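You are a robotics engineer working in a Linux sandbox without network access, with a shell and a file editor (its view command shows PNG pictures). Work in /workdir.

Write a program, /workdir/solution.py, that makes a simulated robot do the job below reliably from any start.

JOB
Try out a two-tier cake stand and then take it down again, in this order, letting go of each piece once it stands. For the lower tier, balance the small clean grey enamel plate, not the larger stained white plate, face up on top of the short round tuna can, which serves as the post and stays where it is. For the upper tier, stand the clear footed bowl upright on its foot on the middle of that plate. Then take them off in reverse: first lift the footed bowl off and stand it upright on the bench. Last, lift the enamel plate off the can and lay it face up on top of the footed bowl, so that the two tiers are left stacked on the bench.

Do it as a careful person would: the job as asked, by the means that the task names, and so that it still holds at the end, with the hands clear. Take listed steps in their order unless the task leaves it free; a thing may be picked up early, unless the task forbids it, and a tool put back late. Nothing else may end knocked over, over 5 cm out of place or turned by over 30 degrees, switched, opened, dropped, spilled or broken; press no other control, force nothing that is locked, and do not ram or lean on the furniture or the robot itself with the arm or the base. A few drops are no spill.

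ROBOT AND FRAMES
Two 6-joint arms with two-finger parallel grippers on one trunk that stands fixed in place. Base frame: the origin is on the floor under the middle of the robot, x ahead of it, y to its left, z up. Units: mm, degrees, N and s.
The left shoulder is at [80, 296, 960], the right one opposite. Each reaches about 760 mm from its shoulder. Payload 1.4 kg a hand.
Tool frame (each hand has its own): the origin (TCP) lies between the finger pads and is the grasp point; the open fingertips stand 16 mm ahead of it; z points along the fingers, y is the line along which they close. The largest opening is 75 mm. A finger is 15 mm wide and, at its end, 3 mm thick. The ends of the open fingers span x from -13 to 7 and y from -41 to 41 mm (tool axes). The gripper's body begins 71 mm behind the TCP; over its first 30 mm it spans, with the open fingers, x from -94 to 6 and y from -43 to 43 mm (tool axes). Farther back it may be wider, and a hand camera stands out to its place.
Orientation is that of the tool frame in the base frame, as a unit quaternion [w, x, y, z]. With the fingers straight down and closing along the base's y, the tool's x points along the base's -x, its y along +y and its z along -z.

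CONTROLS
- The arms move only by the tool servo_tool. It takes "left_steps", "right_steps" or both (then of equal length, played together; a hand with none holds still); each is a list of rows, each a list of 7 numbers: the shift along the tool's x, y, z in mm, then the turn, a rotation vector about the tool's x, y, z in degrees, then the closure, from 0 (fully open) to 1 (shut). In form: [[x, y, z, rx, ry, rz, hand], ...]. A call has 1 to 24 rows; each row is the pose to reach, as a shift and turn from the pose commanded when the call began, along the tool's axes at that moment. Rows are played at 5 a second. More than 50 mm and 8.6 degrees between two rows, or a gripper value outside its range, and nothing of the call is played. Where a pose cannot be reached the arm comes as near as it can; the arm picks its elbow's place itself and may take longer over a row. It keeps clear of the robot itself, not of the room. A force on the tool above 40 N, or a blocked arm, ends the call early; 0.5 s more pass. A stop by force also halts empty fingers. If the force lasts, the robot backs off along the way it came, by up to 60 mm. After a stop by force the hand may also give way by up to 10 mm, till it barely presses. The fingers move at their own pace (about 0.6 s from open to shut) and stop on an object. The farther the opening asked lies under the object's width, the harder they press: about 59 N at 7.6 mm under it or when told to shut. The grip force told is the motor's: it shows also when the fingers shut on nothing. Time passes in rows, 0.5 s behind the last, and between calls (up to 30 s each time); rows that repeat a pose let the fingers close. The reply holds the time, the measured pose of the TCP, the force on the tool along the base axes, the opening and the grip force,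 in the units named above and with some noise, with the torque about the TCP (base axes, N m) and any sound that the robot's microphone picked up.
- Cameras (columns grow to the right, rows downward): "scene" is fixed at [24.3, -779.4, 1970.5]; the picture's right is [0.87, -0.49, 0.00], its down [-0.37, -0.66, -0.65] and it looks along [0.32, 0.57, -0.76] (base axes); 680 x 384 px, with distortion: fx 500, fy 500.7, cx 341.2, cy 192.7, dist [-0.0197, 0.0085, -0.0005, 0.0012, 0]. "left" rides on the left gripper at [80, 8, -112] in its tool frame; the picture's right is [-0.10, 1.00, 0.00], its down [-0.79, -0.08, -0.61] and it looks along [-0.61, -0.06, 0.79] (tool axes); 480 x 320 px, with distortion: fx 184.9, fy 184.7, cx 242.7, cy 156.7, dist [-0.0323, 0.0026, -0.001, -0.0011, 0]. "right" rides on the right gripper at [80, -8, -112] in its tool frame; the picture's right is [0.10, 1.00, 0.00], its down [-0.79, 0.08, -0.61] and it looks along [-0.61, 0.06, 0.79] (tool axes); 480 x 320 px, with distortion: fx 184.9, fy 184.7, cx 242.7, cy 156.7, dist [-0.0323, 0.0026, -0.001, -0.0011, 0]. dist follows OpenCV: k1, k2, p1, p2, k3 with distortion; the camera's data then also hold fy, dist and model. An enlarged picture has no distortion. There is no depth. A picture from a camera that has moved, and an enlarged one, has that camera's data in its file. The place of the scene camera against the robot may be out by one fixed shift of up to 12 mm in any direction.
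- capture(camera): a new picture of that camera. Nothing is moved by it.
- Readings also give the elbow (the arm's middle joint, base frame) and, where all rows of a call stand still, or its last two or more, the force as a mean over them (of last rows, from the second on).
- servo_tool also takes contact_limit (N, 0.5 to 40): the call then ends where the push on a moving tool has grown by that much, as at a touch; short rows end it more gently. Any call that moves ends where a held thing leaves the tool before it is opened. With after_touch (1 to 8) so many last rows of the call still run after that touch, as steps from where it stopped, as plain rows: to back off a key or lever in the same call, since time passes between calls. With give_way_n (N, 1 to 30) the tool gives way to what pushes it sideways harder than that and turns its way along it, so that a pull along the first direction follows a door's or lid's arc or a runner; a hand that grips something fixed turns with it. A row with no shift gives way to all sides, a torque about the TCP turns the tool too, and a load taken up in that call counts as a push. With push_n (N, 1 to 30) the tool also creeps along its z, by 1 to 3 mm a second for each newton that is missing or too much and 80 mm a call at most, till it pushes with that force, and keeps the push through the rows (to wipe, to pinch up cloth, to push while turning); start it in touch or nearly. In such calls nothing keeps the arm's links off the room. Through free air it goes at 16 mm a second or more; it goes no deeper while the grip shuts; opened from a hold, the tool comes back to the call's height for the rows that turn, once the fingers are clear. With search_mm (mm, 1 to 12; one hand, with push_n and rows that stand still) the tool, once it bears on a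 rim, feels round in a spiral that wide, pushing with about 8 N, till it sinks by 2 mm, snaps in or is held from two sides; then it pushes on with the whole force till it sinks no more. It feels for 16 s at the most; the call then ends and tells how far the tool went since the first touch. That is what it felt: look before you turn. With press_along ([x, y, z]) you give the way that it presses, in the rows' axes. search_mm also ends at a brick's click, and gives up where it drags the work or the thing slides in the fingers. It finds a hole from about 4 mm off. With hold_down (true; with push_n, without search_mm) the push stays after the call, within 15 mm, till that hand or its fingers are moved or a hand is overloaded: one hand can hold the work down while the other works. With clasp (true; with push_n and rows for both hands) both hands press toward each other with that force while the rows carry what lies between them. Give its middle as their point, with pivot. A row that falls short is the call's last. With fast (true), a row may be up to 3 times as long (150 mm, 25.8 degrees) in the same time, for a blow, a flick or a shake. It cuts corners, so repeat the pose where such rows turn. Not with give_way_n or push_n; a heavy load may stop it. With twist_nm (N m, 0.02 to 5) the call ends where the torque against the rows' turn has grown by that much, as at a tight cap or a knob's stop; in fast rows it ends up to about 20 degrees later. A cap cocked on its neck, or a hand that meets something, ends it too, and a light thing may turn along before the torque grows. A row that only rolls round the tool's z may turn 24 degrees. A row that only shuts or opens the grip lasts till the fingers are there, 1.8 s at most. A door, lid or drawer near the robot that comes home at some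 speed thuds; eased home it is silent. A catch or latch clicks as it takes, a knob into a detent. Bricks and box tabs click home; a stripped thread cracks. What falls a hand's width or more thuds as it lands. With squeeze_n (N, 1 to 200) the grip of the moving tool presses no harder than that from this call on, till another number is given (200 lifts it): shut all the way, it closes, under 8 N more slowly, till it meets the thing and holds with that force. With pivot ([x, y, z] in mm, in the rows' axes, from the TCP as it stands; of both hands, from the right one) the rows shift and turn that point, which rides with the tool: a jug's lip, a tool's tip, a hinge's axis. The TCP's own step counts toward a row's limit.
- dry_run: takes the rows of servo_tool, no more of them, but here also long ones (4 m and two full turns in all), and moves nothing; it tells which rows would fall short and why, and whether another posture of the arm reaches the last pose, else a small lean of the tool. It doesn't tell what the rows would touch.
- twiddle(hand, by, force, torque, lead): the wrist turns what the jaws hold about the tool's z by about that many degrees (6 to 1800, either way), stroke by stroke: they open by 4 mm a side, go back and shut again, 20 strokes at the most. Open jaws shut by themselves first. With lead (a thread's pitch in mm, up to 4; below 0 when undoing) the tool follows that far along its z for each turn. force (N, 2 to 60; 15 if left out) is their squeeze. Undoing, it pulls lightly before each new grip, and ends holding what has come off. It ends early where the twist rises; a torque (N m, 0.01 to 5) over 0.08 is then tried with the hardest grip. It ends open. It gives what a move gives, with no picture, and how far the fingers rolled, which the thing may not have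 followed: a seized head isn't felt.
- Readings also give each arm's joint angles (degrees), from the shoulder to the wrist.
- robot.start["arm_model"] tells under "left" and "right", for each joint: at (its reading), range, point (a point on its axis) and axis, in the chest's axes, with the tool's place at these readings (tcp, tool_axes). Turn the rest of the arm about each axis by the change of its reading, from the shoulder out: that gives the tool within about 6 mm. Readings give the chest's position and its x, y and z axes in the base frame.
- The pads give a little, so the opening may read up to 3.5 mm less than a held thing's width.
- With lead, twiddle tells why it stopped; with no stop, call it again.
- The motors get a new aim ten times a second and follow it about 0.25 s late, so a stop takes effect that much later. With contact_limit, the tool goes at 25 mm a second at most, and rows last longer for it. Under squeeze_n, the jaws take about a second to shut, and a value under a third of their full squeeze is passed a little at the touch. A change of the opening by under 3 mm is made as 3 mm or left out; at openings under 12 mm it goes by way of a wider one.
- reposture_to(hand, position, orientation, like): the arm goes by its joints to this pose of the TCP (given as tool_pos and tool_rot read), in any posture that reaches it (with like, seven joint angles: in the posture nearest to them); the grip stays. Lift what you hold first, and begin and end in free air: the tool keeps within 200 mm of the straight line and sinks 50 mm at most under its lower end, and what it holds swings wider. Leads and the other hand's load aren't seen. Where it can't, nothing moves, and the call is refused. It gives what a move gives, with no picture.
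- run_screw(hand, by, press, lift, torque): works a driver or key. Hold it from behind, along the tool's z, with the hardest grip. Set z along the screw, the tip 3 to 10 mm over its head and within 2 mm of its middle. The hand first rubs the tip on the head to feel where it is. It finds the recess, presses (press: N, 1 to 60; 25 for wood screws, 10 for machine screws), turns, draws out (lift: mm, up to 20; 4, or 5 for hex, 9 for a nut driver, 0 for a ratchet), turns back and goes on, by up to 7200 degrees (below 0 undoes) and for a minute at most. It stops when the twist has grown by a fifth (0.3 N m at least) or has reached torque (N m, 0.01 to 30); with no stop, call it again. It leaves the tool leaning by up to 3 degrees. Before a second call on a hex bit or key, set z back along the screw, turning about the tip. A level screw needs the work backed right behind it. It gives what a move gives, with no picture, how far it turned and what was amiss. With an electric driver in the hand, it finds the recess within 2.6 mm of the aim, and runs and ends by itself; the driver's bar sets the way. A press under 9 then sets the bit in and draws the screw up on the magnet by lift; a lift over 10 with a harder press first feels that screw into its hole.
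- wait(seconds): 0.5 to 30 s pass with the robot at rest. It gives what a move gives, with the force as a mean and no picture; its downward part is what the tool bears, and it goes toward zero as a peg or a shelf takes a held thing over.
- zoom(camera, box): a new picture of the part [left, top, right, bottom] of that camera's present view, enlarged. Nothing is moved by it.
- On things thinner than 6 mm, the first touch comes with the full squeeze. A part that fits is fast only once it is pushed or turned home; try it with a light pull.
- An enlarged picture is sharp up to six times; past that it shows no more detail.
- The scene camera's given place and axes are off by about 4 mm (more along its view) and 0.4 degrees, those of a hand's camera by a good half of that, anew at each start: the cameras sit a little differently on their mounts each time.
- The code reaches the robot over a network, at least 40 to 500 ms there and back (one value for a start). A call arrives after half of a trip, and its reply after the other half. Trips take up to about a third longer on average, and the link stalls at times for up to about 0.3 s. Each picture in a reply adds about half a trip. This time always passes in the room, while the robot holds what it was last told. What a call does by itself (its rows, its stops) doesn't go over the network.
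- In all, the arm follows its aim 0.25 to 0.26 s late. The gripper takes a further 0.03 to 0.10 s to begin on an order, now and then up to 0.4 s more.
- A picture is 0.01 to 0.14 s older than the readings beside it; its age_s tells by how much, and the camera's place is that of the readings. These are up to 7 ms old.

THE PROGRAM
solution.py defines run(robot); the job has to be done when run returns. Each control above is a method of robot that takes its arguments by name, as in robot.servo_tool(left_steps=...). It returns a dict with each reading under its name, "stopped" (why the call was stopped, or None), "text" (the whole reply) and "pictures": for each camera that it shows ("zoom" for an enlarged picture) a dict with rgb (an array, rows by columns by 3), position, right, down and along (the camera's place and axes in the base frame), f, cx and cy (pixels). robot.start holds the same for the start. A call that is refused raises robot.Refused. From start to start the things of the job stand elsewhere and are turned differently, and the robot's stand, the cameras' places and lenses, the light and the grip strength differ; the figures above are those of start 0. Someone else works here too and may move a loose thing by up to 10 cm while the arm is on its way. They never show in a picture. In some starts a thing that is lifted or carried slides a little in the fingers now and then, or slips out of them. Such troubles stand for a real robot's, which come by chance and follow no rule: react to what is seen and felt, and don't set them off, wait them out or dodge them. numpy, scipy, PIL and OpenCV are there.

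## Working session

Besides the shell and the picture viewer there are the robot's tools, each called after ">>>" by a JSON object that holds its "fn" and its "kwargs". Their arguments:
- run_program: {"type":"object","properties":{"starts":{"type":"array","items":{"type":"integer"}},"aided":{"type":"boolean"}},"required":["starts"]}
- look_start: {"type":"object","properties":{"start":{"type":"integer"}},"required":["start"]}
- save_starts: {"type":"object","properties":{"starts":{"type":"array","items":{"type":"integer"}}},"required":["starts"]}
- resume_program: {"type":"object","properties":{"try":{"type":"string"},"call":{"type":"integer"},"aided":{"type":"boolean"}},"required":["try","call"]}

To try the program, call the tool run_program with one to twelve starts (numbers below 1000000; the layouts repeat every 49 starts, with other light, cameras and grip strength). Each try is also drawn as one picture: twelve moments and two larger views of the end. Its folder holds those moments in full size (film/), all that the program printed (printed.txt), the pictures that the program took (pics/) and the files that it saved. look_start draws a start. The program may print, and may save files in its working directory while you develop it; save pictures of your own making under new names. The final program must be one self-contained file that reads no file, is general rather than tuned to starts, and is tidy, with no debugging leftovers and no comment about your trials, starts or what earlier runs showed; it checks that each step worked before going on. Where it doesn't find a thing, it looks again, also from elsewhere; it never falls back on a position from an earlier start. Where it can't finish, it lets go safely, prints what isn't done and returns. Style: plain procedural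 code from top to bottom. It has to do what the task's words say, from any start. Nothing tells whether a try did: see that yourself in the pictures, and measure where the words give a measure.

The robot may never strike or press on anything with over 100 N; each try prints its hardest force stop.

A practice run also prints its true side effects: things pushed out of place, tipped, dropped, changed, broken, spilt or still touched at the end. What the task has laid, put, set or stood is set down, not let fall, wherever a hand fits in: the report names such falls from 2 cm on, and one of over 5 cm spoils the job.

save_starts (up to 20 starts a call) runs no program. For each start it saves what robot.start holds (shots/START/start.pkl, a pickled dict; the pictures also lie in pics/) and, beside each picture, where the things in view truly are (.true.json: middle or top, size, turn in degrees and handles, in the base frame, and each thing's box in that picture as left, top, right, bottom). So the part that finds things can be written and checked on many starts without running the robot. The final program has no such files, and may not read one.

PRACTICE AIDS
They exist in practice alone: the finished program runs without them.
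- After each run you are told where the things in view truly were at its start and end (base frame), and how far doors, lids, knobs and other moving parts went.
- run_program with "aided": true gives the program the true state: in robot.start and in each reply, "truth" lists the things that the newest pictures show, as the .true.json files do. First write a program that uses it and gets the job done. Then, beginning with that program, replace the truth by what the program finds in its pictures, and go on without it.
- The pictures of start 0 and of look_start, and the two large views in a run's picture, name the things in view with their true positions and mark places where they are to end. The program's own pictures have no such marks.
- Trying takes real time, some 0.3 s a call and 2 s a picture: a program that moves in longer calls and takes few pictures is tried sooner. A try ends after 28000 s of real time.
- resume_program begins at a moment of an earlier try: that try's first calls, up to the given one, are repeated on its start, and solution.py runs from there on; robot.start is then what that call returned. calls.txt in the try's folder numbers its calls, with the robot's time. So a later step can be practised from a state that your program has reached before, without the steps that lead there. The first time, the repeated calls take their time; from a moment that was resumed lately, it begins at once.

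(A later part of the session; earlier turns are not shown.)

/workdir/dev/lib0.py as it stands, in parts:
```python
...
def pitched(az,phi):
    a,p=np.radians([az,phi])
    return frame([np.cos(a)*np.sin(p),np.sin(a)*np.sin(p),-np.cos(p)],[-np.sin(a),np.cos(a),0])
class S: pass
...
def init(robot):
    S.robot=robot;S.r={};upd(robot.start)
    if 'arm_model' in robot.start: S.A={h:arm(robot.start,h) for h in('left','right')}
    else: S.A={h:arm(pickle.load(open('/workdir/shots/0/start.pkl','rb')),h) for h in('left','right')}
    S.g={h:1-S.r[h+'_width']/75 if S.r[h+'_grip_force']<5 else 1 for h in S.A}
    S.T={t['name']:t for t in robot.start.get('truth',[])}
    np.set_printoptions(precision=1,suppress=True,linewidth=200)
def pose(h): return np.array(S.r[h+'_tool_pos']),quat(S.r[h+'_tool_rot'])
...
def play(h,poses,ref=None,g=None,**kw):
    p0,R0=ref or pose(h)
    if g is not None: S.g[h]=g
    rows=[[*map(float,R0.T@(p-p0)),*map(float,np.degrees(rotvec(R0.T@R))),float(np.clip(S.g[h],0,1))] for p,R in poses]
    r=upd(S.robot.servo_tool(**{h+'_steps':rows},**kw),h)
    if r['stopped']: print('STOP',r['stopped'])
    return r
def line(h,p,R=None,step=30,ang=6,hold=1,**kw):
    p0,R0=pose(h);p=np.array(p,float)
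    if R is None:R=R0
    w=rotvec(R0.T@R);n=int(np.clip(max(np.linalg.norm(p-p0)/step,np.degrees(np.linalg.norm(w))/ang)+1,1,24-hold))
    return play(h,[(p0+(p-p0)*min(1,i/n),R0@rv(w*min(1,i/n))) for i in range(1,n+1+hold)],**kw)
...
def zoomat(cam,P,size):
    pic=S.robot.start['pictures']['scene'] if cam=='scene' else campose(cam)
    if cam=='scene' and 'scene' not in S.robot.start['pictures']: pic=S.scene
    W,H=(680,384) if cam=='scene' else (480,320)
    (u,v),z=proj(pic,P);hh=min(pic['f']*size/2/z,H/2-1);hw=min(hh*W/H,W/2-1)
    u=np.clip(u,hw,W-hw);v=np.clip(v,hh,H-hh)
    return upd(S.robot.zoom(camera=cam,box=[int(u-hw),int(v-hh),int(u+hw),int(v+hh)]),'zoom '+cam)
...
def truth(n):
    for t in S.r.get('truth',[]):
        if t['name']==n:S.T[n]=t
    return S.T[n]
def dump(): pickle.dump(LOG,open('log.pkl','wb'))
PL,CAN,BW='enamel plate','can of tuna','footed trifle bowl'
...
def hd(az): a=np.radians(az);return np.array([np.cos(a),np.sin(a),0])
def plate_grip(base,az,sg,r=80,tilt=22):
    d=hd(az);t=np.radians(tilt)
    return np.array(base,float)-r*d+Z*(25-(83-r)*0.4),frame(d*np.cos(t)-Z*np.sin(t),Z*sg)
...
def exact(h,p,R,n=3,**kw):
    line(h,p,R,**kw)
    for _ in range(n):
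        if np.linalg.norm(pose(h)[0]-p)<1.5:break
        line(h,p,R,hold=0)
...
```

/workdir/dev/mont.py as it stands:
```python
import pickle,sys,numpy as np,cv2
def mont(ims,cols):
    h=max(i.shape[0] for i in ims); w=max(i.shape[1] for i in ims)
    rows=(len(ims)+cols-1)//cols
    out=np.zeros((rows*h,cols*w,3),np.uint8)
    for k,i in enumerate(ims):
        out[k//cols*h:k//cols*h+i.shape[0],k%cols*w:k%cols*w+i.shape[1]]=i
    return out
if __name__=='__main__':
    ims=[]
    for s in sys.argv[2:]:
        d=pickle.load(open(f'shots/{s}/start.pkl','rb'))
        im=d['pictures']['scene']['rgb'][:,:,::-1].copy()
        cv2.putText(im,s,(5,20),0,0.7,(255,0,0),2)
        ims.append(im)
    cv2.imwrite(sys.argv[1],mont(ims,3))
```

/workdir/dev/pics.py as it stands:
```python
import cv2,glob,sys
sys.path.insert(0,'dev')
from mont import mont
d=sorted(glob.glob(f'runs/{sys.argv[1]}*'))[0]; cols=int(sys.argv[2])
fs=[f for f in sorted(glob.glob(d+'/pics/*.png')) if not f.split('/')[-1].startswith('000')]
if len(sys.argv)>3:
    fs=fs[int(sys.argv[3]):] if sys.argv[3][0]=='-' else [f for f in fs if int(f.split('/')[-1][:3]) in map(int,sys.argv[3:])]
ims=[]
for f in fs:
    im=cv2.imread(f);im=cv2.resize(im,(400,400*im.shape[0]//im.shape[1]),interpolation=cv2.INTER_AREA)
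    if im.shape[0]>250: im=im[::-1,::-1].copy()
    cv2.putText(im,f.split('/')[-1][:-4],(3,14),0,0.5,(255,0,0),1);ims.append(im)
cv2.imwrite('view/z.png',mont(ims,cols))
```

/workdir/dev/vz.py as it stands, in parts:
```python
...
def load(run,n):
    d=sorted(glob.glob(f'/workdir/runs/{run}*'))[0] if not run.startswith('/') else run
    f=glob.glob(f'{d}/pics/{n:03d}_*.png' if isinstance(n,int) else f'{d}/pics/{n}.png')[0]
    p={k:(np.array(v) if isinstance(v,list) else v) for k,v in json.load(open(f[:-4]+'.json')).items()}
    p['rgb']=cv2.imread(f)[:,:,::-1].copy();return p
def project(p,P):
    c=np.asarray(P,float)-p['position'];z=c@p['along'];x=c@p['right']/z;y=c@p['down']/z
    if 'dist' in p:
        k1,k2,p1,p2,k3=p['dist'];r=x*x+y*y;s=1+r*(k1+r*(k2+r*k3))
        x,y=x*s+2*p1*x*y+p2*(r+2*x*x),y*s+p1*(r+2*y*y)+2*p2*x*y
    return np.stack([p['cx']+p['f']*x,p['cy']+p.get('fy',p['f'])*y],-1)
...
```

>>> {"fn": "resume_program", "kwargs": {"try": "010_start0", "call": 110, "aided": true}}

```text
start 0: the program ran to its end; ended at 127 s after 27 calls; force stops 0; side effects: none; picture: runs/011_start0/film.png
truly, at the start (base frame, mm): enamel plate middle [454.0, 226.0, 913.0], turned -85.0 degrees; can of tuna middle [429.0, -18.0, 919.0], turned -30.0 degrees; footed trifle bowl middle [465.0, -284.0, 978.0], turned -39.0 degrees; tiled bench top [760.0, 20.0, 900.0], turned -90.0 degrees; cutlery drawer middle [586.0, -305.0, 746.0], slid to 0.1 (shut 0.0, open 380.0); towel drawer middle [586.0, 345.0, 746.0], slid to 0.0 (shut 0.0, open 380.0); mug middle [700.0, 320.0, 947.0], turned -120.0 degrees; mug middle [710.0, -280.0, 947.0], turned 110.0 degrees; cereal bowl middle [720.0, 100.0, 934.0], turned -90.0 degrees
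truly, at the end (base frame, mm): enamel plate middle [465.0, -275.0, 1029.0], turned -146.0 degrees; can of tuna middle [429.0, -18.0, 919.0], turned -30.0 degrees; footed trifle bowl middle [466.0, -281.0, 978.0], turned -39.0 degrees; tiled bench top [760.0, 20.0, 900.0], turned -90.0 degrees; mug middle [710.0, -280.0, 947.0], turned 110.0 degrees; teaspoon middle [720.0, -100.0, 907.0], turned -5.0 degrees; cutlery drawer middle [586.0, -305.0, 746.0], slid to 0.1 (shut 0.0, open 380.0)
truly, parts that move: cutlery drawer slides from 0 (shut) to 380 (open) mm: 0.1 at the start, 0.1 to 0.1 on the way, 0.1 at the end; towel drawer slides from 0 (shut) to 380 (open) mm: 0 at the start, 0 to 0 on the way, 0 at the end
over [ 438.7 -222.4 1084.9] [0.3, -1.5, -2.0]
   truth enamel plate [468.0, -274.0, 1032.0] tilt 23 [975.0, 1089.0] yaw -143.0
      B [469.0, -283.0, 978.0] 0
dn [ 438.  -222.4 1079.4] [2.6, 0.6, 2.6]
   truth enamel plate [468.0, -274.0, 1032.0] tilt 22 [977.0, 1087.0] yaw -143.0
      B [469.0, -283.0, 978.0] 0
dn [ 438.1 -222.3 1074.3] [2.8, 0.5, 3.0]
   truth enamel plate [468.0, -274.0, 1031.0] tilt 19 [981.0, 1081.0] yaw -143.0
      B [469.0, -283.0, 978.0] 0
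dn [ 440.4 -222.6 1072.9] [3.5, -0.2, 2.6]
   truth enamel plate [468.0, -275.0, 1031.0] tilt 19 [982.0, 1080.0] yaw -143.0
      B [469.0, -282.0, 978.0] 0
dn [ 441.8 -223.1 1068.6] [0.5, -2.0, 0.7]
   truth enamel plate [467.0, -273.0, 1031.0] tilt 18 [984.0, 1079.0] yaw -142.0
      B [468.0, -282.0, 979.0] 1
dn [ 442.3 -223.5 1064.9] [3.2, 0.4, 3.7]
   truth enamel plate [467.0, -275.0, 1030.0] tilt 14 [990.0, 1070.0] yaw -142.0
      B [468.0, -282.0, 979.0] 0
dn [ 443.  -223.5 1063.9] [2.6, 0.2, 4.1]
   truth enamel plate [465.0, -276.0, 1029.0] tilt 14 [990.0, 1069.0] yaw -145.0
      B [466.0, -282.0, 978.0] 0
dn [ 442.9 -223.3 1062.7] [1.6, -0.4, 5.2]
   truth enamel plate [465.0, -276.0, 1029.0] tilt 14 [991.0, 1068.0] yaw -145.0
      B [466.0, -282.0, 979.0] 0
dn [ 442.9 -223.3 1062.2] [1.0, -0.4, 5.2]
   truth enamel plate [465.0, -276.0, 1029.0] tilt 14 [991.0, 1067.0] yaw -145.0
      B [466.0, -282.0, 978.0] 0
dn [ 444.3 -222.3 1061.6] [1.3, -0.8, 6.3]
   truth enamel plate [465.0, -275.0, 1029.0] tilt 13 [991.0, 1067.0] yaw -146.0
      B [466.0, -281.0, 979.0] 0
up [ 438.9 -223.4 1090.5] [-1.9, -0.9, -2.5]
   truth enamel plate [465.0, -275.0, 1029.0] tilt 13 [991.0, 1067.0] yaw -146.0
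      B [466.0, -281.0, 978.0] 0
```

```bash
cd /workdir; python dev/pics.py 011 4; head -8 runs/011*/printed.txt
```

```text
over [ 438.7 -222.4 1084.9] [0.3, -1.5, -2.0]
   truth enamel plate [468.0, -274.0, 1032.0] tilt 23 [975.0, 1089.0] yaw -143.0
      B [469.0, -283.0, 978.0] 0
dn [ 438.  -222.4 1079.4] [2.6, 0.6, 2.6]
   truth enamel plate [468.0, -274.0, 1032.0] tilt 22 [977.0, 1087.0] yaw -143.0
      B [469.0, -283.0, 978.0] 0
dn [ 438.1 -222.3 1074.3] [2.8, 0.5, 3.0]
   truth enamel plate [468.0, -274.0, 1031.0] tilt 19 [981.0, 1081.0] yaw -143.0
```

View /workdir/view/z.png

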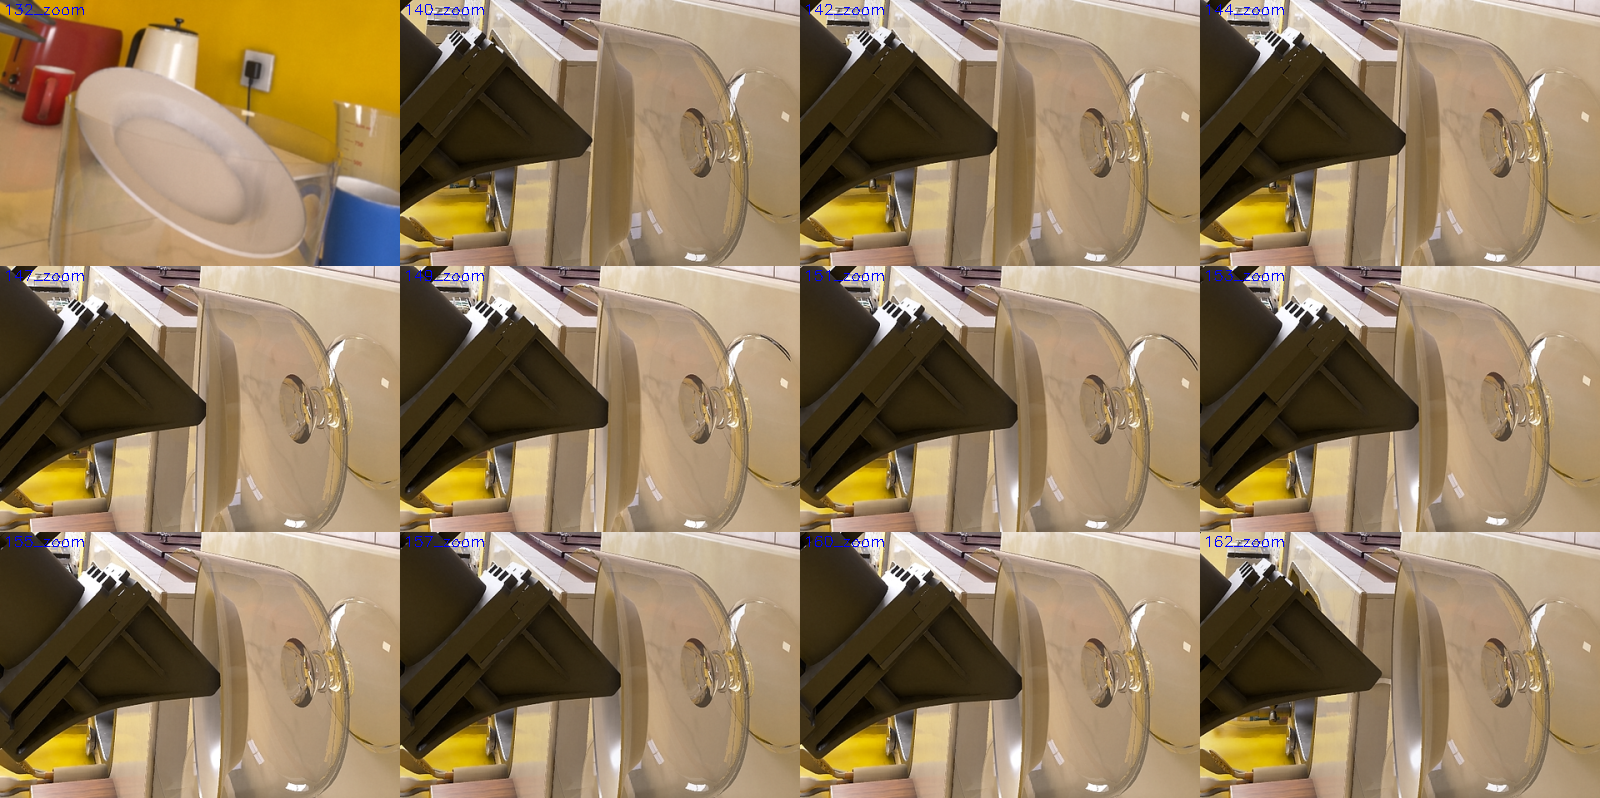

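```bash
cd /workdir; tail -1 runs/011*/calls.txt; cat > dev/e1.py <<'E'
def run(robot):
    init(robot)
    B=np.array([466,-281,900.])
    h='right';S.g[h]=1
    def st(t):
        zoomat('left',B+Z*150,120);a=truth(PL);b=truth(BW)
        print(t,pose(h)[0],S.r[h+'_force'],'P',a['centre'],a['tilt'],a['foot_top_z'],'B',b['centre'],b['tilt'])
    R=pitched(5,40);tip=R@[-3,0,16];u=hd(100)
    c=B+u*70
    exact(h,c+Z*172-tip,R);st('over')
    for k in range(9):
        line(h,pose(h)[0]-Z*5-u*(2.5 if k>1 else 0),hold=1);st('dn')
    line(h,pose(h)[0]+Z*50,hold=1);st('up')
    dump()
E
cat dev/lib0.py dev/e1.py > solution.py
```

```text
137 126.9 s zoom
```

>>> {"fn": "resume_program", "kwargs": {"try": "011_start0", "call": 137, "aided": true}}

```text
start 0: the program ran to its end; ended at 143 s after 25 calls; force stops 0; side effects: none; picture: runs/012_start0/film.png
truly, at the start (base frame, mm): enamel plate middle [454.0, 226.0, 913.0], turned -85.0 degrees; can of tuna middle [429.0, -18.0, 919.0], turned -30.0 degrees; footed trifle bowl middle [465.0, -284.0, 978.0], turned -39.0 degrees; tiled bench top [760.0, 20.0, 900.0], turned -90.0 degrees; cutlery drawer middle [586.0, -305.0, 746.0], slid to 0.1 (shut 0.0, open 380.0); towel drawer middle [586.0, 345.0, 746.0], slid to 0.0 (shut 0.0, open 380.0); mug middle [700.0, 320.0, 947.0], turned -120.0 degrees; mug middle [710.0, -280.0, 947.0], turned 110.0 degrees; cereal bowl middle [720.0, 100.0, 934.0], turned -90.0 degrees
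truly, at the end (base frame, mm): enamel plate middle [465.0, -275.0, 1029.0], turned -147.0 degrees; can of tuna middle [429.0, -18.0, 919.0], turned -30.0 degrees; footed trifle bowl middle [466.0, -280.0, 978.0], turned -40.0 degrees; tiled bench top [760.0, 20.0, 900.0], turned -90.0 degrees; mug middle [710.0, -280.0, 947.0], turned 110.0 degrees; teaspoon middle [720.0, -100.0, 907.0], turned -5.0 degrees; cutlery drawer middle [586.0, -305.0, 746.0], slid to 0.1 (shut 0.0, open 380.0)
truly, parts that move: cutlery drawer slides from 0 (shut) to 380 (open) mm: 0.1 at the start, 0.1 to 0.1 on the way, 0.1 at the end; towel drawer slides from 0 (shut) to 380 (open) mm: 0 at the start, 0 to 0 on the way, 0 at the end
over [ 442.3 -212.7 1082.2] [2.1, -0.4, 2.4] P [465.0, -275.0, 1029.0] 13 [991.0, 1067.0] B [466.0, -281.0, 978.0] 0
dn [ 441.7 -213.2 1074.6] [3.0, -0.7, 2.6] P [465.0, -275.0, 1029.0] 13 [991.0, 1067.0] B [466.0, -281.0, 978.0] 0
dn [ 443.5 -212.9 1070.8] [3.2, 0.3, 3.5] P [465.0, -275.0, 1029.0] 13 [991.0, 1067.0] B [466.0, -281.0, 978.0] 0
dn [ 445.7 -215.2 1069. ] [3.6, 1.2, 3.6] P [465.0, -275.0, 1029.0] 13 [991.0, 1067.0] B [466.0, -281.0, 979.0] 0
dn [ 448.2 -218.7 1065.3] [3.6, 0.9, 4.3] P [465.0, -275.0, 1029.0] 13 [992.0, 1067.0] B [466.0, -280.0, 979.0] 0
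dn [ 449.1 -221.4 1062.7] [2.9, 0.6, 4.1] P [465.0, -275.0, 1029.0] 13 [992.0, 1067.0] B [466.0, -281.0, 978.0] 0
dn [ 449.2 -221.9 1062.3] [1.8, 1.1, 4.6] P [465.0, -275.0, 1029.0] 13 [992.0, 1067.0] B [466.0, -281.0, 978.0] 0
dn [ 449.3 -222.6 1061.8] [1.4, 1.5, 5.4] P [465.0, -275.0, 1029.0] 13 [992.0, 1066.0] B [466.0, -280.0, 978.0] 0
dn [ 450.  -222.4 1061.5] [1.0, 2.7, 6.8] P [465.0, -275.0, 1029.0] 13 [992.0, 1066.0] B [466.0, -280.0, 978.0] 0
dn [ 451.8 -228.2 1050. ] [1.1, 0.6, 2.9] P [465.0, -275.0, 1029.0] 13 [992.0, 1066.0] B [466.0, -280.0, 978.0] 0
up [ 446.5 -230.1 1085. ] [-2.0, 0.5, -1.6] P [465.0, -275.0, 1029.0] 13 [992.0, 1066.0] B [466.0, -280.0, 978.0] 0
```

```bash
cd /workdir
cat > dev/vis.py <<'E'
import numpy as np, cv2
UP=np.array([0,0,1.])
def unit(v):
    v=np.asarray(v,float);return v/np.linalg.norm(v,axis=-1,keepdims=True)
def project(pic,P):
    c=(P-pic['position'])@np.array([pic['right'],pic['down'],pic['along']]).T
    z=np.maximum(c[...,2],1.0);x=c[...,0]/z;y=c[...,1]/z
    if 'dist' in pic:
        k1,k2,p1,p2,_=pic['dist'];r=np.minimum(x*x+y*y,4);s=1+r*(k1+r*k2)
        x,y=x*s+2*p1*x*y+p2*(r+2*x*x),y*s+p1*(r+2*y*y)+2*p2*x*y
    return pic['cx']+pic['f']*x,pic['cy']+pic.get('fy',pic['f'])*y
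# rings: radius, height, part, samples ; flank: profile of silhouette
PLATE=dict(name='plate',rings=[(82.5,25.3,'all',72),(83,23.3,'near',24),(50.5,0.5,'under',12),(47.5,3,'far',12)],flank=[],radius=83,height=26)
CAN=dict(name='can',rings=[(42,37.5,'all',48),(42.5,0.5,'near',20)],flank=[(42.3,3),(42.3,35)],radius=42.5,height=38)
BOWL=dict(name='bowl',rings=[(88,157,'all',64),(55.5,1,'all',32)],flank=[(88.5,155),(77.5,78),(75,69),(68,63)],radius=89,height=157)
NB=12
def edge_maps(pic):
    if 'edges' in pic: return pic['edges']
    img=np.log(pic['rgb'].astype(np.float32)+25)
    y,x=np.mgrid[-7:8,-7:8].astype(np.float32)
    g=[]
    for a in np.arange(NB)*np.pi/NB:
        al=x*np.cos(a)+y*np.sin(a);ac=y*np.cos(a)-x*np.sin(a)
        k=ac*np.exp(-ac**2/(2*0.9**2)-al**2/(2*3.0**2));k/=np.abs(k).sum()
        g.append(np.sqrt((cv2.filter2D(img,-1,k)**2).mean(2)))
    g=np.array(g)
    floor=np.percentile(g,25)*2+0.0005
    level=cv2.GaussianBlur(g.mean(0),(0,0),3)
    e=np.maximum(g-0.7*np.roll(g,NB//2,0),0)/(level+floor)
    e=np.tanh((e/2.0)**2)
    if 'hidden' in pic: e[:,pic['hidden']]=0.15
    e[:,:2]=e[:,-2:]=e[:,:,:2]=e[:,:,-2:]=0.15
    maps={0:np.array([cv2.GaussianBlur(m,(0,0),0.6) for m in e])}
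    wide=np.maximum(e,0.8*np.maximum(np.roll(e,1,0),np.roll(e,-1,0)))
    for r in(1,3):
        disc=cv2.getStructuringElement(cv2.MORPH_ELLIPSE,(2*r+1,2*r+1))
        maps[r]=np.array([cv2.GaussianBlur(cv2.dilate(m,disc),(0,0),0.4+0.5*r) for m in wide])
    pic['edges']=maps
    return maps
def outline(shape,c,n,eye):
    c,n=np.atleast_2d(c),np.atleast_2d(n)
    v=eye-c;H=(v*n).sum(1,keepdims=True);a=v-H*n;D=np.linalg.norm(a,axis=1,keepdims=True);a=a/D;b=np.cross(n,a)
    L=[]
    one=np.ones_like(D)
    for r,z,part,k in shape['rings']:
        s=(np.arange(k)+0.5)/k*2-1
        lim=np.arccos(np.clip(r/D,-1,1))
        t={'all':s*np.pi*one,'near':s*lim*0.95,'under':s*lim*0.8,'far':np.pi+s*1.2*one}[part]
        L.append((r*np.cos(t),r*np.sin(t),z+0*t,-np.sin(t),np.cos(t),0*t))
    fl=np.array(shape['flank'],float)
    for (r0,z0),(r1,z1) in zip(fl,fl[1:]):
        k=max(2,int(np.hypot(r1-r0,z1-z0)/5));s=(np.arange(k)+0.5)/k
        r,z=r0+(r1-r0)*s,z0+(z1-z0)*s;m=(r1-r0)/(z1-z0)
        t=np.arccos(np.clip((r+m*(H-z))/D,-1,0.995))
        for t in(t,-t): L.append((r*np.cos(t),r*np.sin(t),z+0*t,-np.sin(t)*np.sign(t)*(1 if 0 else 1),np.cos(t)*np.sign(t),0*t) if 0 else (r*np.cos(t),r*np.sin(t),z+0*t,m*np.cos(t),m*np.sin(t),1+0*t))
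    L=[np.concatenate(x,1) for x in zip(*L)]
    F=np.stack([a,b,n],1)
    return c[:,None]+np.stack(L[:3],-1)@F,np.stack(L[3:],-1)@F
def support(pic,shape,c,n,level=0):
    P,T=outline(shape,c,n,pic['position'])
    u,v=project(pic,P);u2,v2=project(pic,P+0.5*T)
    o=np.round(np.arctan2(v2-v,u2-u)*NB/np.pi).astype(int)%NB
    m=edge_maps(pic)[level];h,w=m.shape[1:]
    u=np.clip(u,0,w-1.001);v=np.clip(v,0,h-1.001)
    i,j=v.astype(int),u.astype(int);fv,fu=v-i,u-j
    k=(o*h+i)*w+j;m=m.ravel()
    return (m[k]*(1-fu)+m[k+1]*fu)*(1-fv)+(m[k+w]*(1-fu)+m[k+w+1]*fu)*fv
def fit(pic,shape,c,n,shift,tilt,seed=0):
    rng=np.random.default_rng(seed)
    mid=shape['height']*0.6
    e1=unit(np.cross(n,[1,0.3,0]));e2=np.cross(n,e1)
    scale=np.r_[np.ones(3)*shift,np.radians([tilt,tilt])]
    def poses(x):
        x=x*scale;m=unit(n+x[:,3:4]*e1+x[:,4:5]*e2)
        return c+mid*n+x[:,:3]-mid*m,m
    def score(x,level): return support(pic,shape,*poses(x),level).mean(1)-0.003*(x**2).sum(1)
    x=rng.normal(size=(4000,5));s=score(x,3)
    best=None
    seeds=[]
    for i in np.argsort(-s)[:200]:
        if all(np.linalg.norm(x[i]-y)>0.8 for y in seeds):seeds.append(x[i])
    for mean in seeds[:4]:
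        cov=np.eye(5)*0.25**2
        for level in[3]*4+[1]*6+[0]*8:
            x=rng.multivariate_normal(mean,cov,150);x[0]=mean
            s=score(x,level);top=x[np.argsort(-s)[:20]]
            d=top-mean;cov=0.3*cov+0.7*d.T@d/20;mean=top.mean(0)
        q=score(mean[None],0)[0]
        if best is None or q>best[0]:best=q,mean
    cc,m=poses(best[1][None])
    return cc[0],m[0],support(pic,shape,cc,m).mean()
def overlay(pic,items,s=2):
    im=cv2.resize(pic['rgb'][:,:,::-1],None,fx=s,fy=s,interpolation=cv2.INTER_CUBIC)
    for shape,c,n in items:
        P,T=outline(shape,c,n,pic['position']);u,v=project(pic,P[0]);q=support(pic,shape,c,n)[0]
        for a,b,w in zip(u,v,q):
            if abs(a)<3000 and abs(b)<3000: cv2.circle(im,(int(((a+.5)*s-.5)*16),int(((b+.5)*s-.5)*16)),20,(0,200,0) if w>0.4 else (0,0,255),-1,cv2.LINE_AA,4)
    return im
E
cat > dev/t1.py <<'E'
import sys,time;sys.path.insert(0,'dev')
from vz import load
from vis import *
from mont import mont
np.set_printoptions(precision=1,suppress=True)
B=[465,-284,900];P=[454,226,900];C=[429,-18,900];B2=[469,-284,900]
ims=[]
for run,k,sh,c in(('007',20,BOWL,B),('007',21,BOWL,B),('009',100,BOWL,B2),('008',49,PLATE,P),('008',58,PLATE,P),('008',73,CAN,C)):
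    pic=load(run,k);t=time.time()
    cc,n,q=fit(pic,sh,np.array(c,float),UP,15,3)
    print(run,k,sh['name'],cc-c,np.degrees(n[:2]),round(q,2),round(time.time()-t,1))
    ims.append(overlay(pic,[(sh,cc,n)],1.4))
cv2.imwrite('view/z.png',mont(ims,3))
E
python dev/t1.py
```

```text
007 20 bowl [-1.1 -0.4 -2. ] [0.7 0.2] 0.42 0.7
007 21 bowl [-1.1  1.8  0.3] [ 0.4 -0.5] 0.47 0.6
009 100 bowl [ 9.3  9.5 28. ] [-2.5 -1.5] 0.35 0.6
008 49 plate [7.  6.7 4.9] [-2.7 -0.9] 0.69 0.5
008 58 plate [15.8  0.8  1.2] [-2.8 -0.9] 0.43 0.5
008 73 can [ 9.6 -0.6  4.7] [-1.2 -0.5] 0.63 0.4
```

View /workdir/view/z.png

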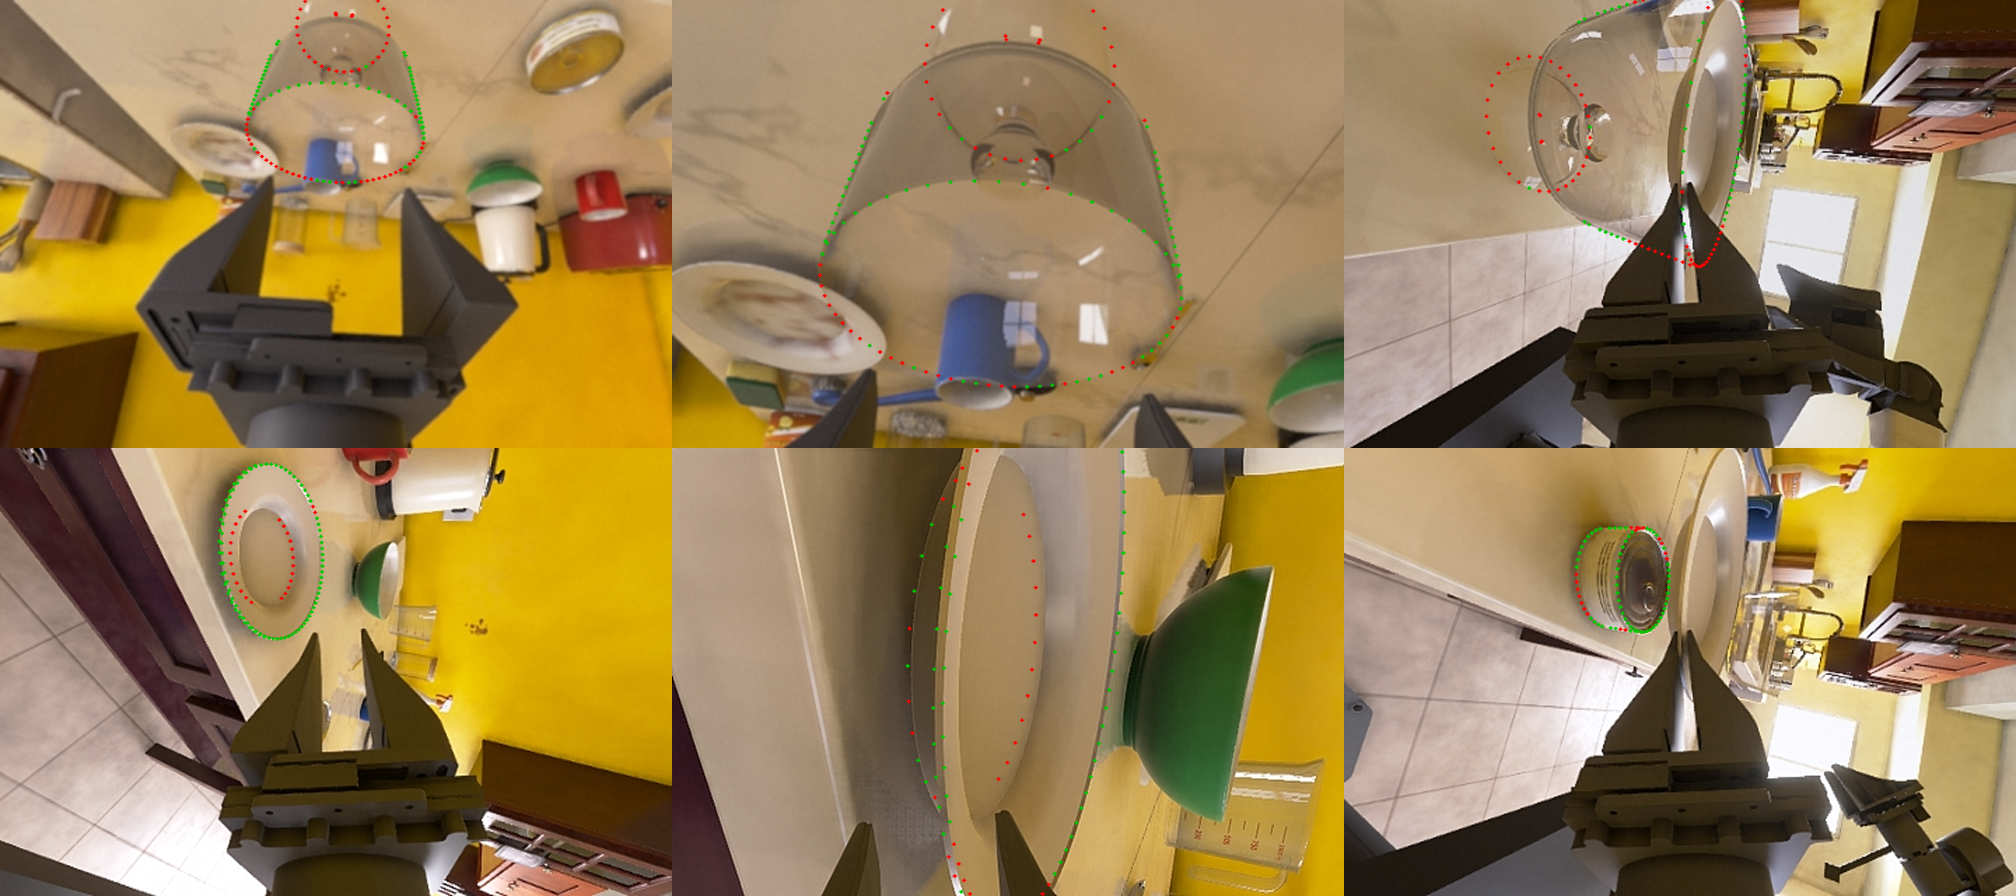

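```bash
cd /workdir; python - <<'E'
import re
s=open('dev/vis.py').read()
a=s.index('# rings:');b=s.index('NB=12')
s=s[:a]+'''# rings: (radius, height, thickness, side, from, to, samples); flank: profile of a straight wall
PLATE=dict(name='plate',radius=83,height=26,flank=[],rings=[(81.8,24.5,1.3,'out',0,180,72),(81.8,24.5,1.3,'in',0,60,16),(49.5,2,2,'out',0,50,12)])
CAN=dict(name='can',radius=42.5,height=38,flank=[(42,3),(42,35)],rings=[(41.5,37,1,'out',0,180,48),(41.5,1,1,'out',0,75,20)])
BOWL=dict(name='bowl',radius=89,height=157,flank=[(88.3,155),(77,78)],rings=[(87.5,157,0,'out',0,180,64),(63,76,14,'out',0,70,32),(55.5,1,0,'out',0,180,24)])
'''+s[b:]
a=s.index('def outline');b=s.index('def support')
s=s[:a]+'''def outline(shape,c,n,eye):
    c,n=np.atleast_2d(c),np.atleast_2d(n)
    v=eye-c;H=(v*n).sum(1,keepdims=True);a=v-H*n;D=np.linalg.norm(a,axis=1,keepdims=True);a=a/D
    L=[];one=np.ones_like(D)
    for r,z,thick,side,lo,hi,k in shape['rings']:
        t=np.radians(lo+(hi-lo)*(np.arange(k//2)+0.5)/(k//2));t=np.r_[t,-t]*one
        dr,dz=D*np.cos(t)-r,H-z
        beta=np.arctan2(dz,dr)+np.arccos(np.clip(thick/np.hypot(dr,dz),0,1))*(-1 if side=='out' else 1)
        rr=r+thick*np.cos(beta)
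        L.append((rr*np.cos(t),rr*np.sin(t),z+thick*np.sin(beta),-np.sin(t),np.cos(t),0*t))
    fl=shape['flank']
    for (r0,z0),(r1,z1) in zip(fl,fl[1:]):
        k=int(abs(z1-z0)/4);s=(np.arange(k)+0.5)/k
        r,z=r0+(r1-r0)*s,z0+(z1-z0)*s;m=(r1-r0)/(z1-z0)
        t=np.arccos(np.clip((r+m*(H-z))/D,-1,1))
        for t in(t,-t): L.append((r*np.cos(t),r*np.sin(t),z+0*t,m*np.cos(t),m*np.sin(t),1+0*t))
    L=[np.concatenate(x,1) for x in zip(*L)]
    F=np.stack([a,np.cross(n,a),n],1)
    return c[:,None]+np.stack(L[:3],-1)@F,np.stack(L[3:],-1)@F
def hand_mask(pic,p,R,w):
    m=np.zeros(pic['rgb'].shape[:2],np.uint8)
    parts=[[(x,s*y,z) for x in(7,-94) for s in(1,-1) for y in(43,) for z in(-68,-100)]]
    for s in(1,-1):
        parts.append([(x,s*(w/2+y),z) for x,y,z in((8,-1,17),(8,4,17),(-14,-1,17),(-14,4,17),(8,-1,-68),(8,21,-55),(8,21,-68),(-90,-1,-60),(-90,21,-60))])
    for q in parts:
        u,v=project(pic,p+np.array(q)@R.T)
        cv2.fillConvexPoly(m,cv2.convexHull(np.c_[u,v].astype(np.int32)),1)
    return cv2.dilate(m,np.ones((7,7),np.uint8))>0
'''+s[b:]
open('dev/vis.py','w').write(s)
E
cat >> dev/vz.py <<'E'
import pickle,sys
from scipy.spatial.transform import Rotation as Rot
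def loadlog(run):
    d=sorted(glob.glob(f'/workdir/runs/{run}*'))[0];L=pickle.load(open(d+'/log.pkl','rb'))
    return L
def withhand(run,n):
    p=load(run,n);st={}
    for tag,r,pics in loadlog(run):
        st.update(r)
        for c,q in pics.items():
            if np.allclose(q['position'],p['position'],atol=0.06) and abs(q['f']-p['f'])<0.2 and abs(q['age_s']-p['age_s'])<1e-3:
                h=min(('left','right'),key=lambda h:np.linalg.norm(np.array(st[h+'_tool_pos'])-p['position']))
                w=st[h+'_tool_rot'];p['hand']=(np.array(st[h+'_tool_pos']),Rot.from_quat([*w[1:],w[0]]).as_matrix(),st[h+'_width']);p['truth']={t['name']:t for t in st.get('truth',[])}
                return p
    raise KeyError
E
cat > dev/t1.py <<'E'
import sys,time;sys.path.insert(0,'dev')
from vz import load,withhand
from vis import *
from mont import mont
np.set_printoptions(precision=1,suppress=True)
B=[465,-284,900];P=[454,226,900];C=[429,-18,900];B2=[469,-284,900]
ims=[]
for run,k,its in(('007',31,[(BOWL,B)]),('007',13,[(BOWL,B)]),('009',100,[(BOWL,B2),(PLATE,[468,-283,1049])]),('008',13,[(BOWL,B)]),('008',57,[(PLATE,P)]),('008',73,[(CAN,C),(PLATE,[425,-13,982])])):
    pic=withhand(run,k);t=time.time()
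    pic['hidden']=hand_mask(pic,*pic['hand']);res=[]
    for sh,c in its:
        cc,n,q=fit(pic,sh,np.array(c,float),UP,15,3);res.append((sh,cc,n))
        print(run,k,sh['name'],cc-c,np.degrees(n[:2]),round(q,2),round(time.time()-t,1))
    pic['rgb'][pic['hidden'],2]=120
    ims.append(overlay(pic,res,1.4))
cv2.imwrite('view/z.png',mont(ims,3))
E
python dev/t1.py
```

```text
007 31 bowl [ 8.5 -3.2 -1. ] [-1.8  0. ] 0.43 0.7
007 13 bowl [ 29.4 -22.8   9.1] [-3.2  2.5] 0.44 0.6
009 100 bowl [ 9.3  9.9 28. ] [-2.7 -1.4] 0.43 0.6
009 100 plate [ 17.6 -18.7   5.6] [-2.5  1.3] 0.5 0.9
008 13 bowl [4.9 3.7 0.7] [-0.6 -0.8] 0.37 0.7
008 57 plate [0.6 7.7 3.7] [-0.8 -1.8] 0.51 0.5
008 73 can [ 9.5 -0.2  4.5] [-0.6 -2. ] 0.62 0.5
008 73 plate [ 27.1 -15.3  -1.8] [-2.4 -1.8] 0.51 0.8
```

View /workdir/view/z.png

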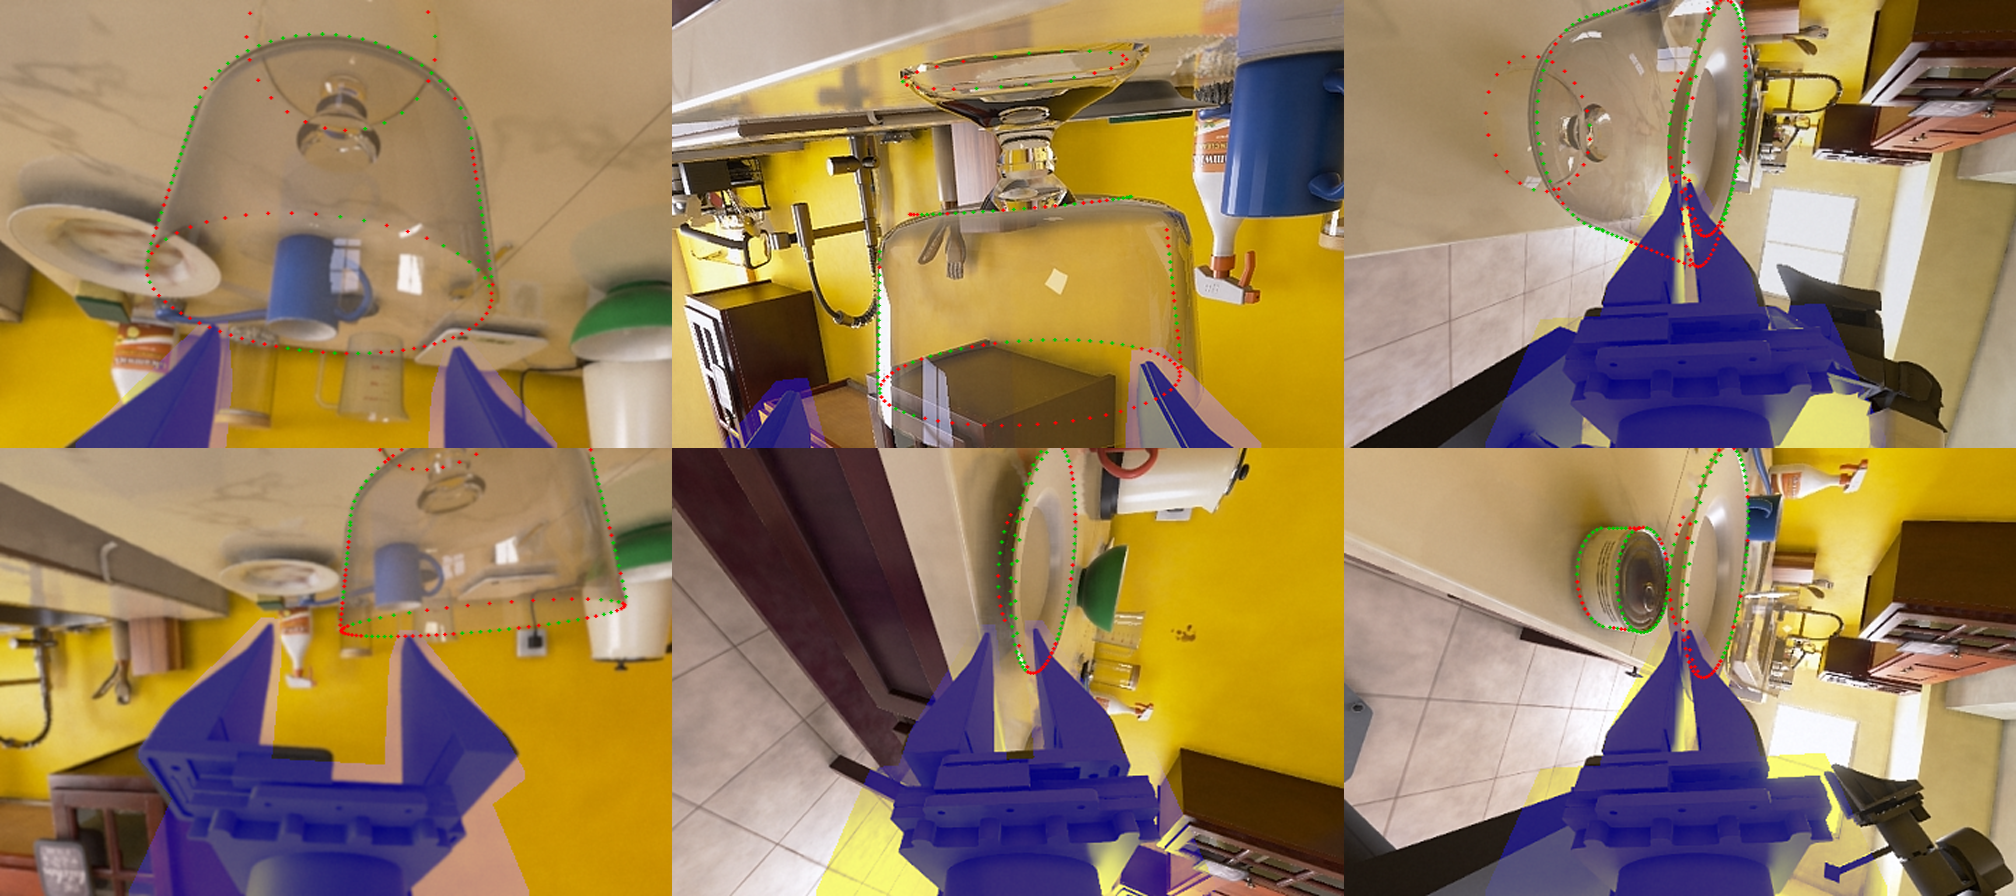

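```bash
cd /workdir
cat > dev/e1.py <<'E'
def run(robot):
    init(robot)
    h='left';S.g[h]=1
    def st(t):
        zoomat('right',np.array([469,-284,1050]),170);a=truth(PL);b=truth(BW)
        print(t,pose(h)[0],S.r[h+'_force'],S.r[h+'_width'],'P',np.array(a['centre'])-[*b['centre'][:2],0],a['tilt'],a['foot_top_z'],'B',b['centre'],b['tilt'])
        return np.array(a['centre']),np.array(b['centre'])
    d=hd(-55)
    R=plate_grip([0,0,0],-55,1,tilt=33.5)[1]
    line(h,pose(h)[0]+Z*35,R,step=8,ang=3)
    for k in range(4):
        a,b=st('al');e=b-d*2.5-a;e[2]=1066-a[2]
        if np.abs(e).max()<1.3:break
        exact(h,pose(h)[0]+e,R)
    p=pose(h)[0]
    for k in range(1,7):
        line(h,np.r_[p[:2],pose(h)[0][2]-5],R,hold=1);st('dn')
    dump()
E
cat dev/lib0.py dev/e1.py > solution.py
```

```text
(no output)
```

>>> {"fn": "resume_program", "kwargs": {"try": "009_start0", "call": 96, "aided": true}}

```text
start 0: the program ran to its end; ended at 119 s after 33 calls; force stops 0; side effects: enamel plate is still touched; picture: runs/013_start0/film.png
truly, at the start (base frame, mm): enamel plate middle [454.0, 226.0, 913.0], turned -85.0 degrees; can of tuna middle [429.0, -18.0, 919.0], turned -30.0 degrees; footed trifle bowl middle [465.0, -284.0, 978.0], turned -39.0 degrees; tiled bench top [760.0, 20.0, 900.0], turned -90.0 degrees; cutlery drawer middle [586.0, -305.0, 746.0], slid to 0.1 (shut 0.0, open 380.0); towel drawer middle [586.0, 345.0, 746.0], slid to 0.0 (shut 0.0, open 380.0); mug middle [700.0, 320.0, 947.0], turned -120.0 degrees; mug middle [710.0, -280.0, 947.0], turned 110.0 degrees; cereal bowl middle [720.0, 100.0, 934.0], turned -90.0 degrees
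truly, at the end (base frame, mm): enamel plate middle [469.0, -282.0, 1042.0], turned -139.0 degrees; can of tuna middle [429.0, -18.0, 919.0], turned -30.0 degrees; footed trifle bowl middle [470.0, -284.0, 979.0], turned -35.0 degrees; tiled bench top [760.0, 20.0, 900.0], turned -90.0 degrees; mug middle [710.0, -280.0, 947.0], turned 110.0 degrees; cutlery drawer middle [586.0, -305.0, 746.0], slid to 0.1 (shut 0.0, open 380.0); teaspoon middle [720.0, -100.0, 907.0], turned -5.0 degrees
truly, parts that move: cutlery drawer slides from 0 (shut) to 380 (open) mm: 0.1 at the start, 0.1 to 0.1 on the way, 0.1 at the end; towel drawer slides from 0 (shut) to 380 (open) mm: 0 at the start, 0 to 0 on the way, 0 at the end
al [ 422.  -221.6 1108.7] [-0.6, -0.7, -0.9] 3.9 P [   0.    6. 1072.] 14 [1035.0, 1109.0] B [469.0, -284.0, 978.0] 0
al [ 420.4 -225.3 1095.5] [-1.3, 2.7, -4.5] 3.9 P [   1.    5. 1057.] 15 [1018.0, 1096.0] B [469.0, -284.0, 978.0] 0
al [ 418.5 -228.8 1099.7] [-0.8, 3.0, -1.4] 3.9 P [  -3.    1. 1061.] 15 [1023.0, 1100.0] B [469.0, -284.0, 978.0] 0
al [ 420.  -228.4 1104.1] [5.7, -10.0, 4.0] 3.9 P [  -3.    0. 1064.] 15 [1025.0, 1102.0] B [469.0, -284.0, 978.0] 0
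dn [ 422.2 -226.5 1101.3] [3.6, -6.8, 2.7] 3.9 P [   0.    1. 1063.] 14 [1026.0, 1100.0] B [469.0, -284.0, 978.0] 0
dn [ 421.7 -225.9 1096.3] [-0.8, -1.0, -0.6] 3.9 P [  -1.    2. 1058.] 15 [1019.0, 1096.0] B [469.0, -284.0, 978.0] 0
dn [ 421.7 -226.9 1090.6] [3.2, -6.4, 1.4] 3.9 P [  -1.    2. 1052.] 14 [1014.0, 1090.0] B [469.0, -284.0, 978.0] 0
dn [ 421.6 -226.2 1087. ] [4.3, -8.2, 1.7] 3.9 P [  -1.    2. 1048.] 14 [1011.0, 1086.0] B [469.0, -284.0, 978.0] 0
dn [ 421.9 -226.8 1081. ] [2.9, -6.3, 1.9] 3.9 P [   0.    2. 1043.] 14 [1005.0, 1080.0] B [469.0, -284.0, 979.0] 0
dn [ 422.3 -226.5 1079.9] [0.5, -4.4, 0.8] 3.9 P [  -1.    2. 1042.] 14 [1005.0, 1079.0] B [470.0, -284.0, 979.0] 0
```

```bash
cd /workdir; python dev/pics.py 013 4 -4; tail -8 runs/013*/calls.txt
```

```text
122 115.4 s servo_tool
123 115.5 s zoom
124 116.6 s servo_tool
125 116.7 s zoom
126 117.7 s servo_tool
127 117.8 s zoom
128 118.9 s servo_tool
129 119.0 s zoom
```

View /workdir/view/z.png

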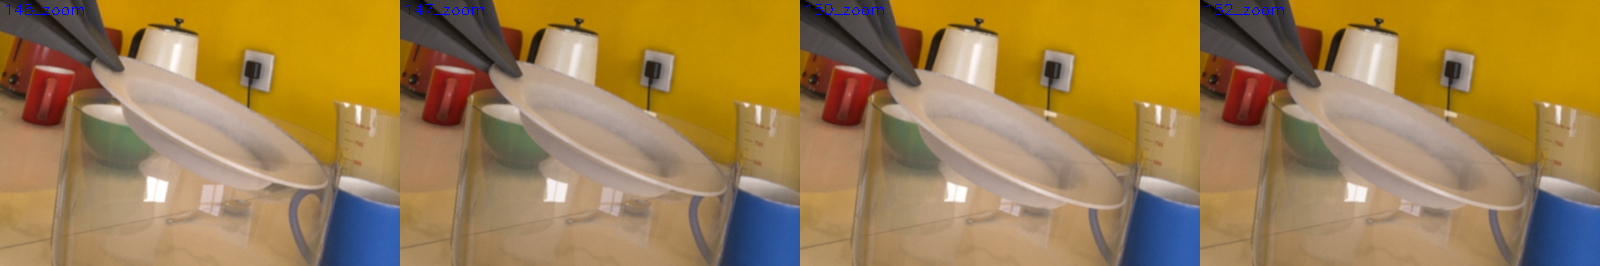

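```bash
cd /workdir; cat >> dev/lib0.py <<'E'
def st(t,h='left',cam='right'):
    zoomat(cam,np.array([469,-284,1050]),170);a=truth(PL);b=truth(BW)
    print(t,pose(h)[0],S.r[h+'_width'],'P',np.array(a['centre'])-[*b['centre'][:2],0],a['tilt'],a['foot_top_z'],'B',b['centre'],b['tilt'])
    return np.array(a['centre']),np.array(b['centre'])
E
cat > dev/e1.py <<'E'
def run(robot):
    init(robot)
    h='left';S.g[h]=1
    p,R=pose(h)
    play(h,[(p,R)]*3,g=1-14/75);st('open')
    for k in range(5):
        line(h,pose(h)[0]-R[:,2]*6,hold=1);st('back')
    line(h,pose(h)[0]-R[:,2]*40,hold=1);st('back')
    dump()
E
cat dev/lib0.py dev/e1.py > solution.py
```

```text
(no output)
```

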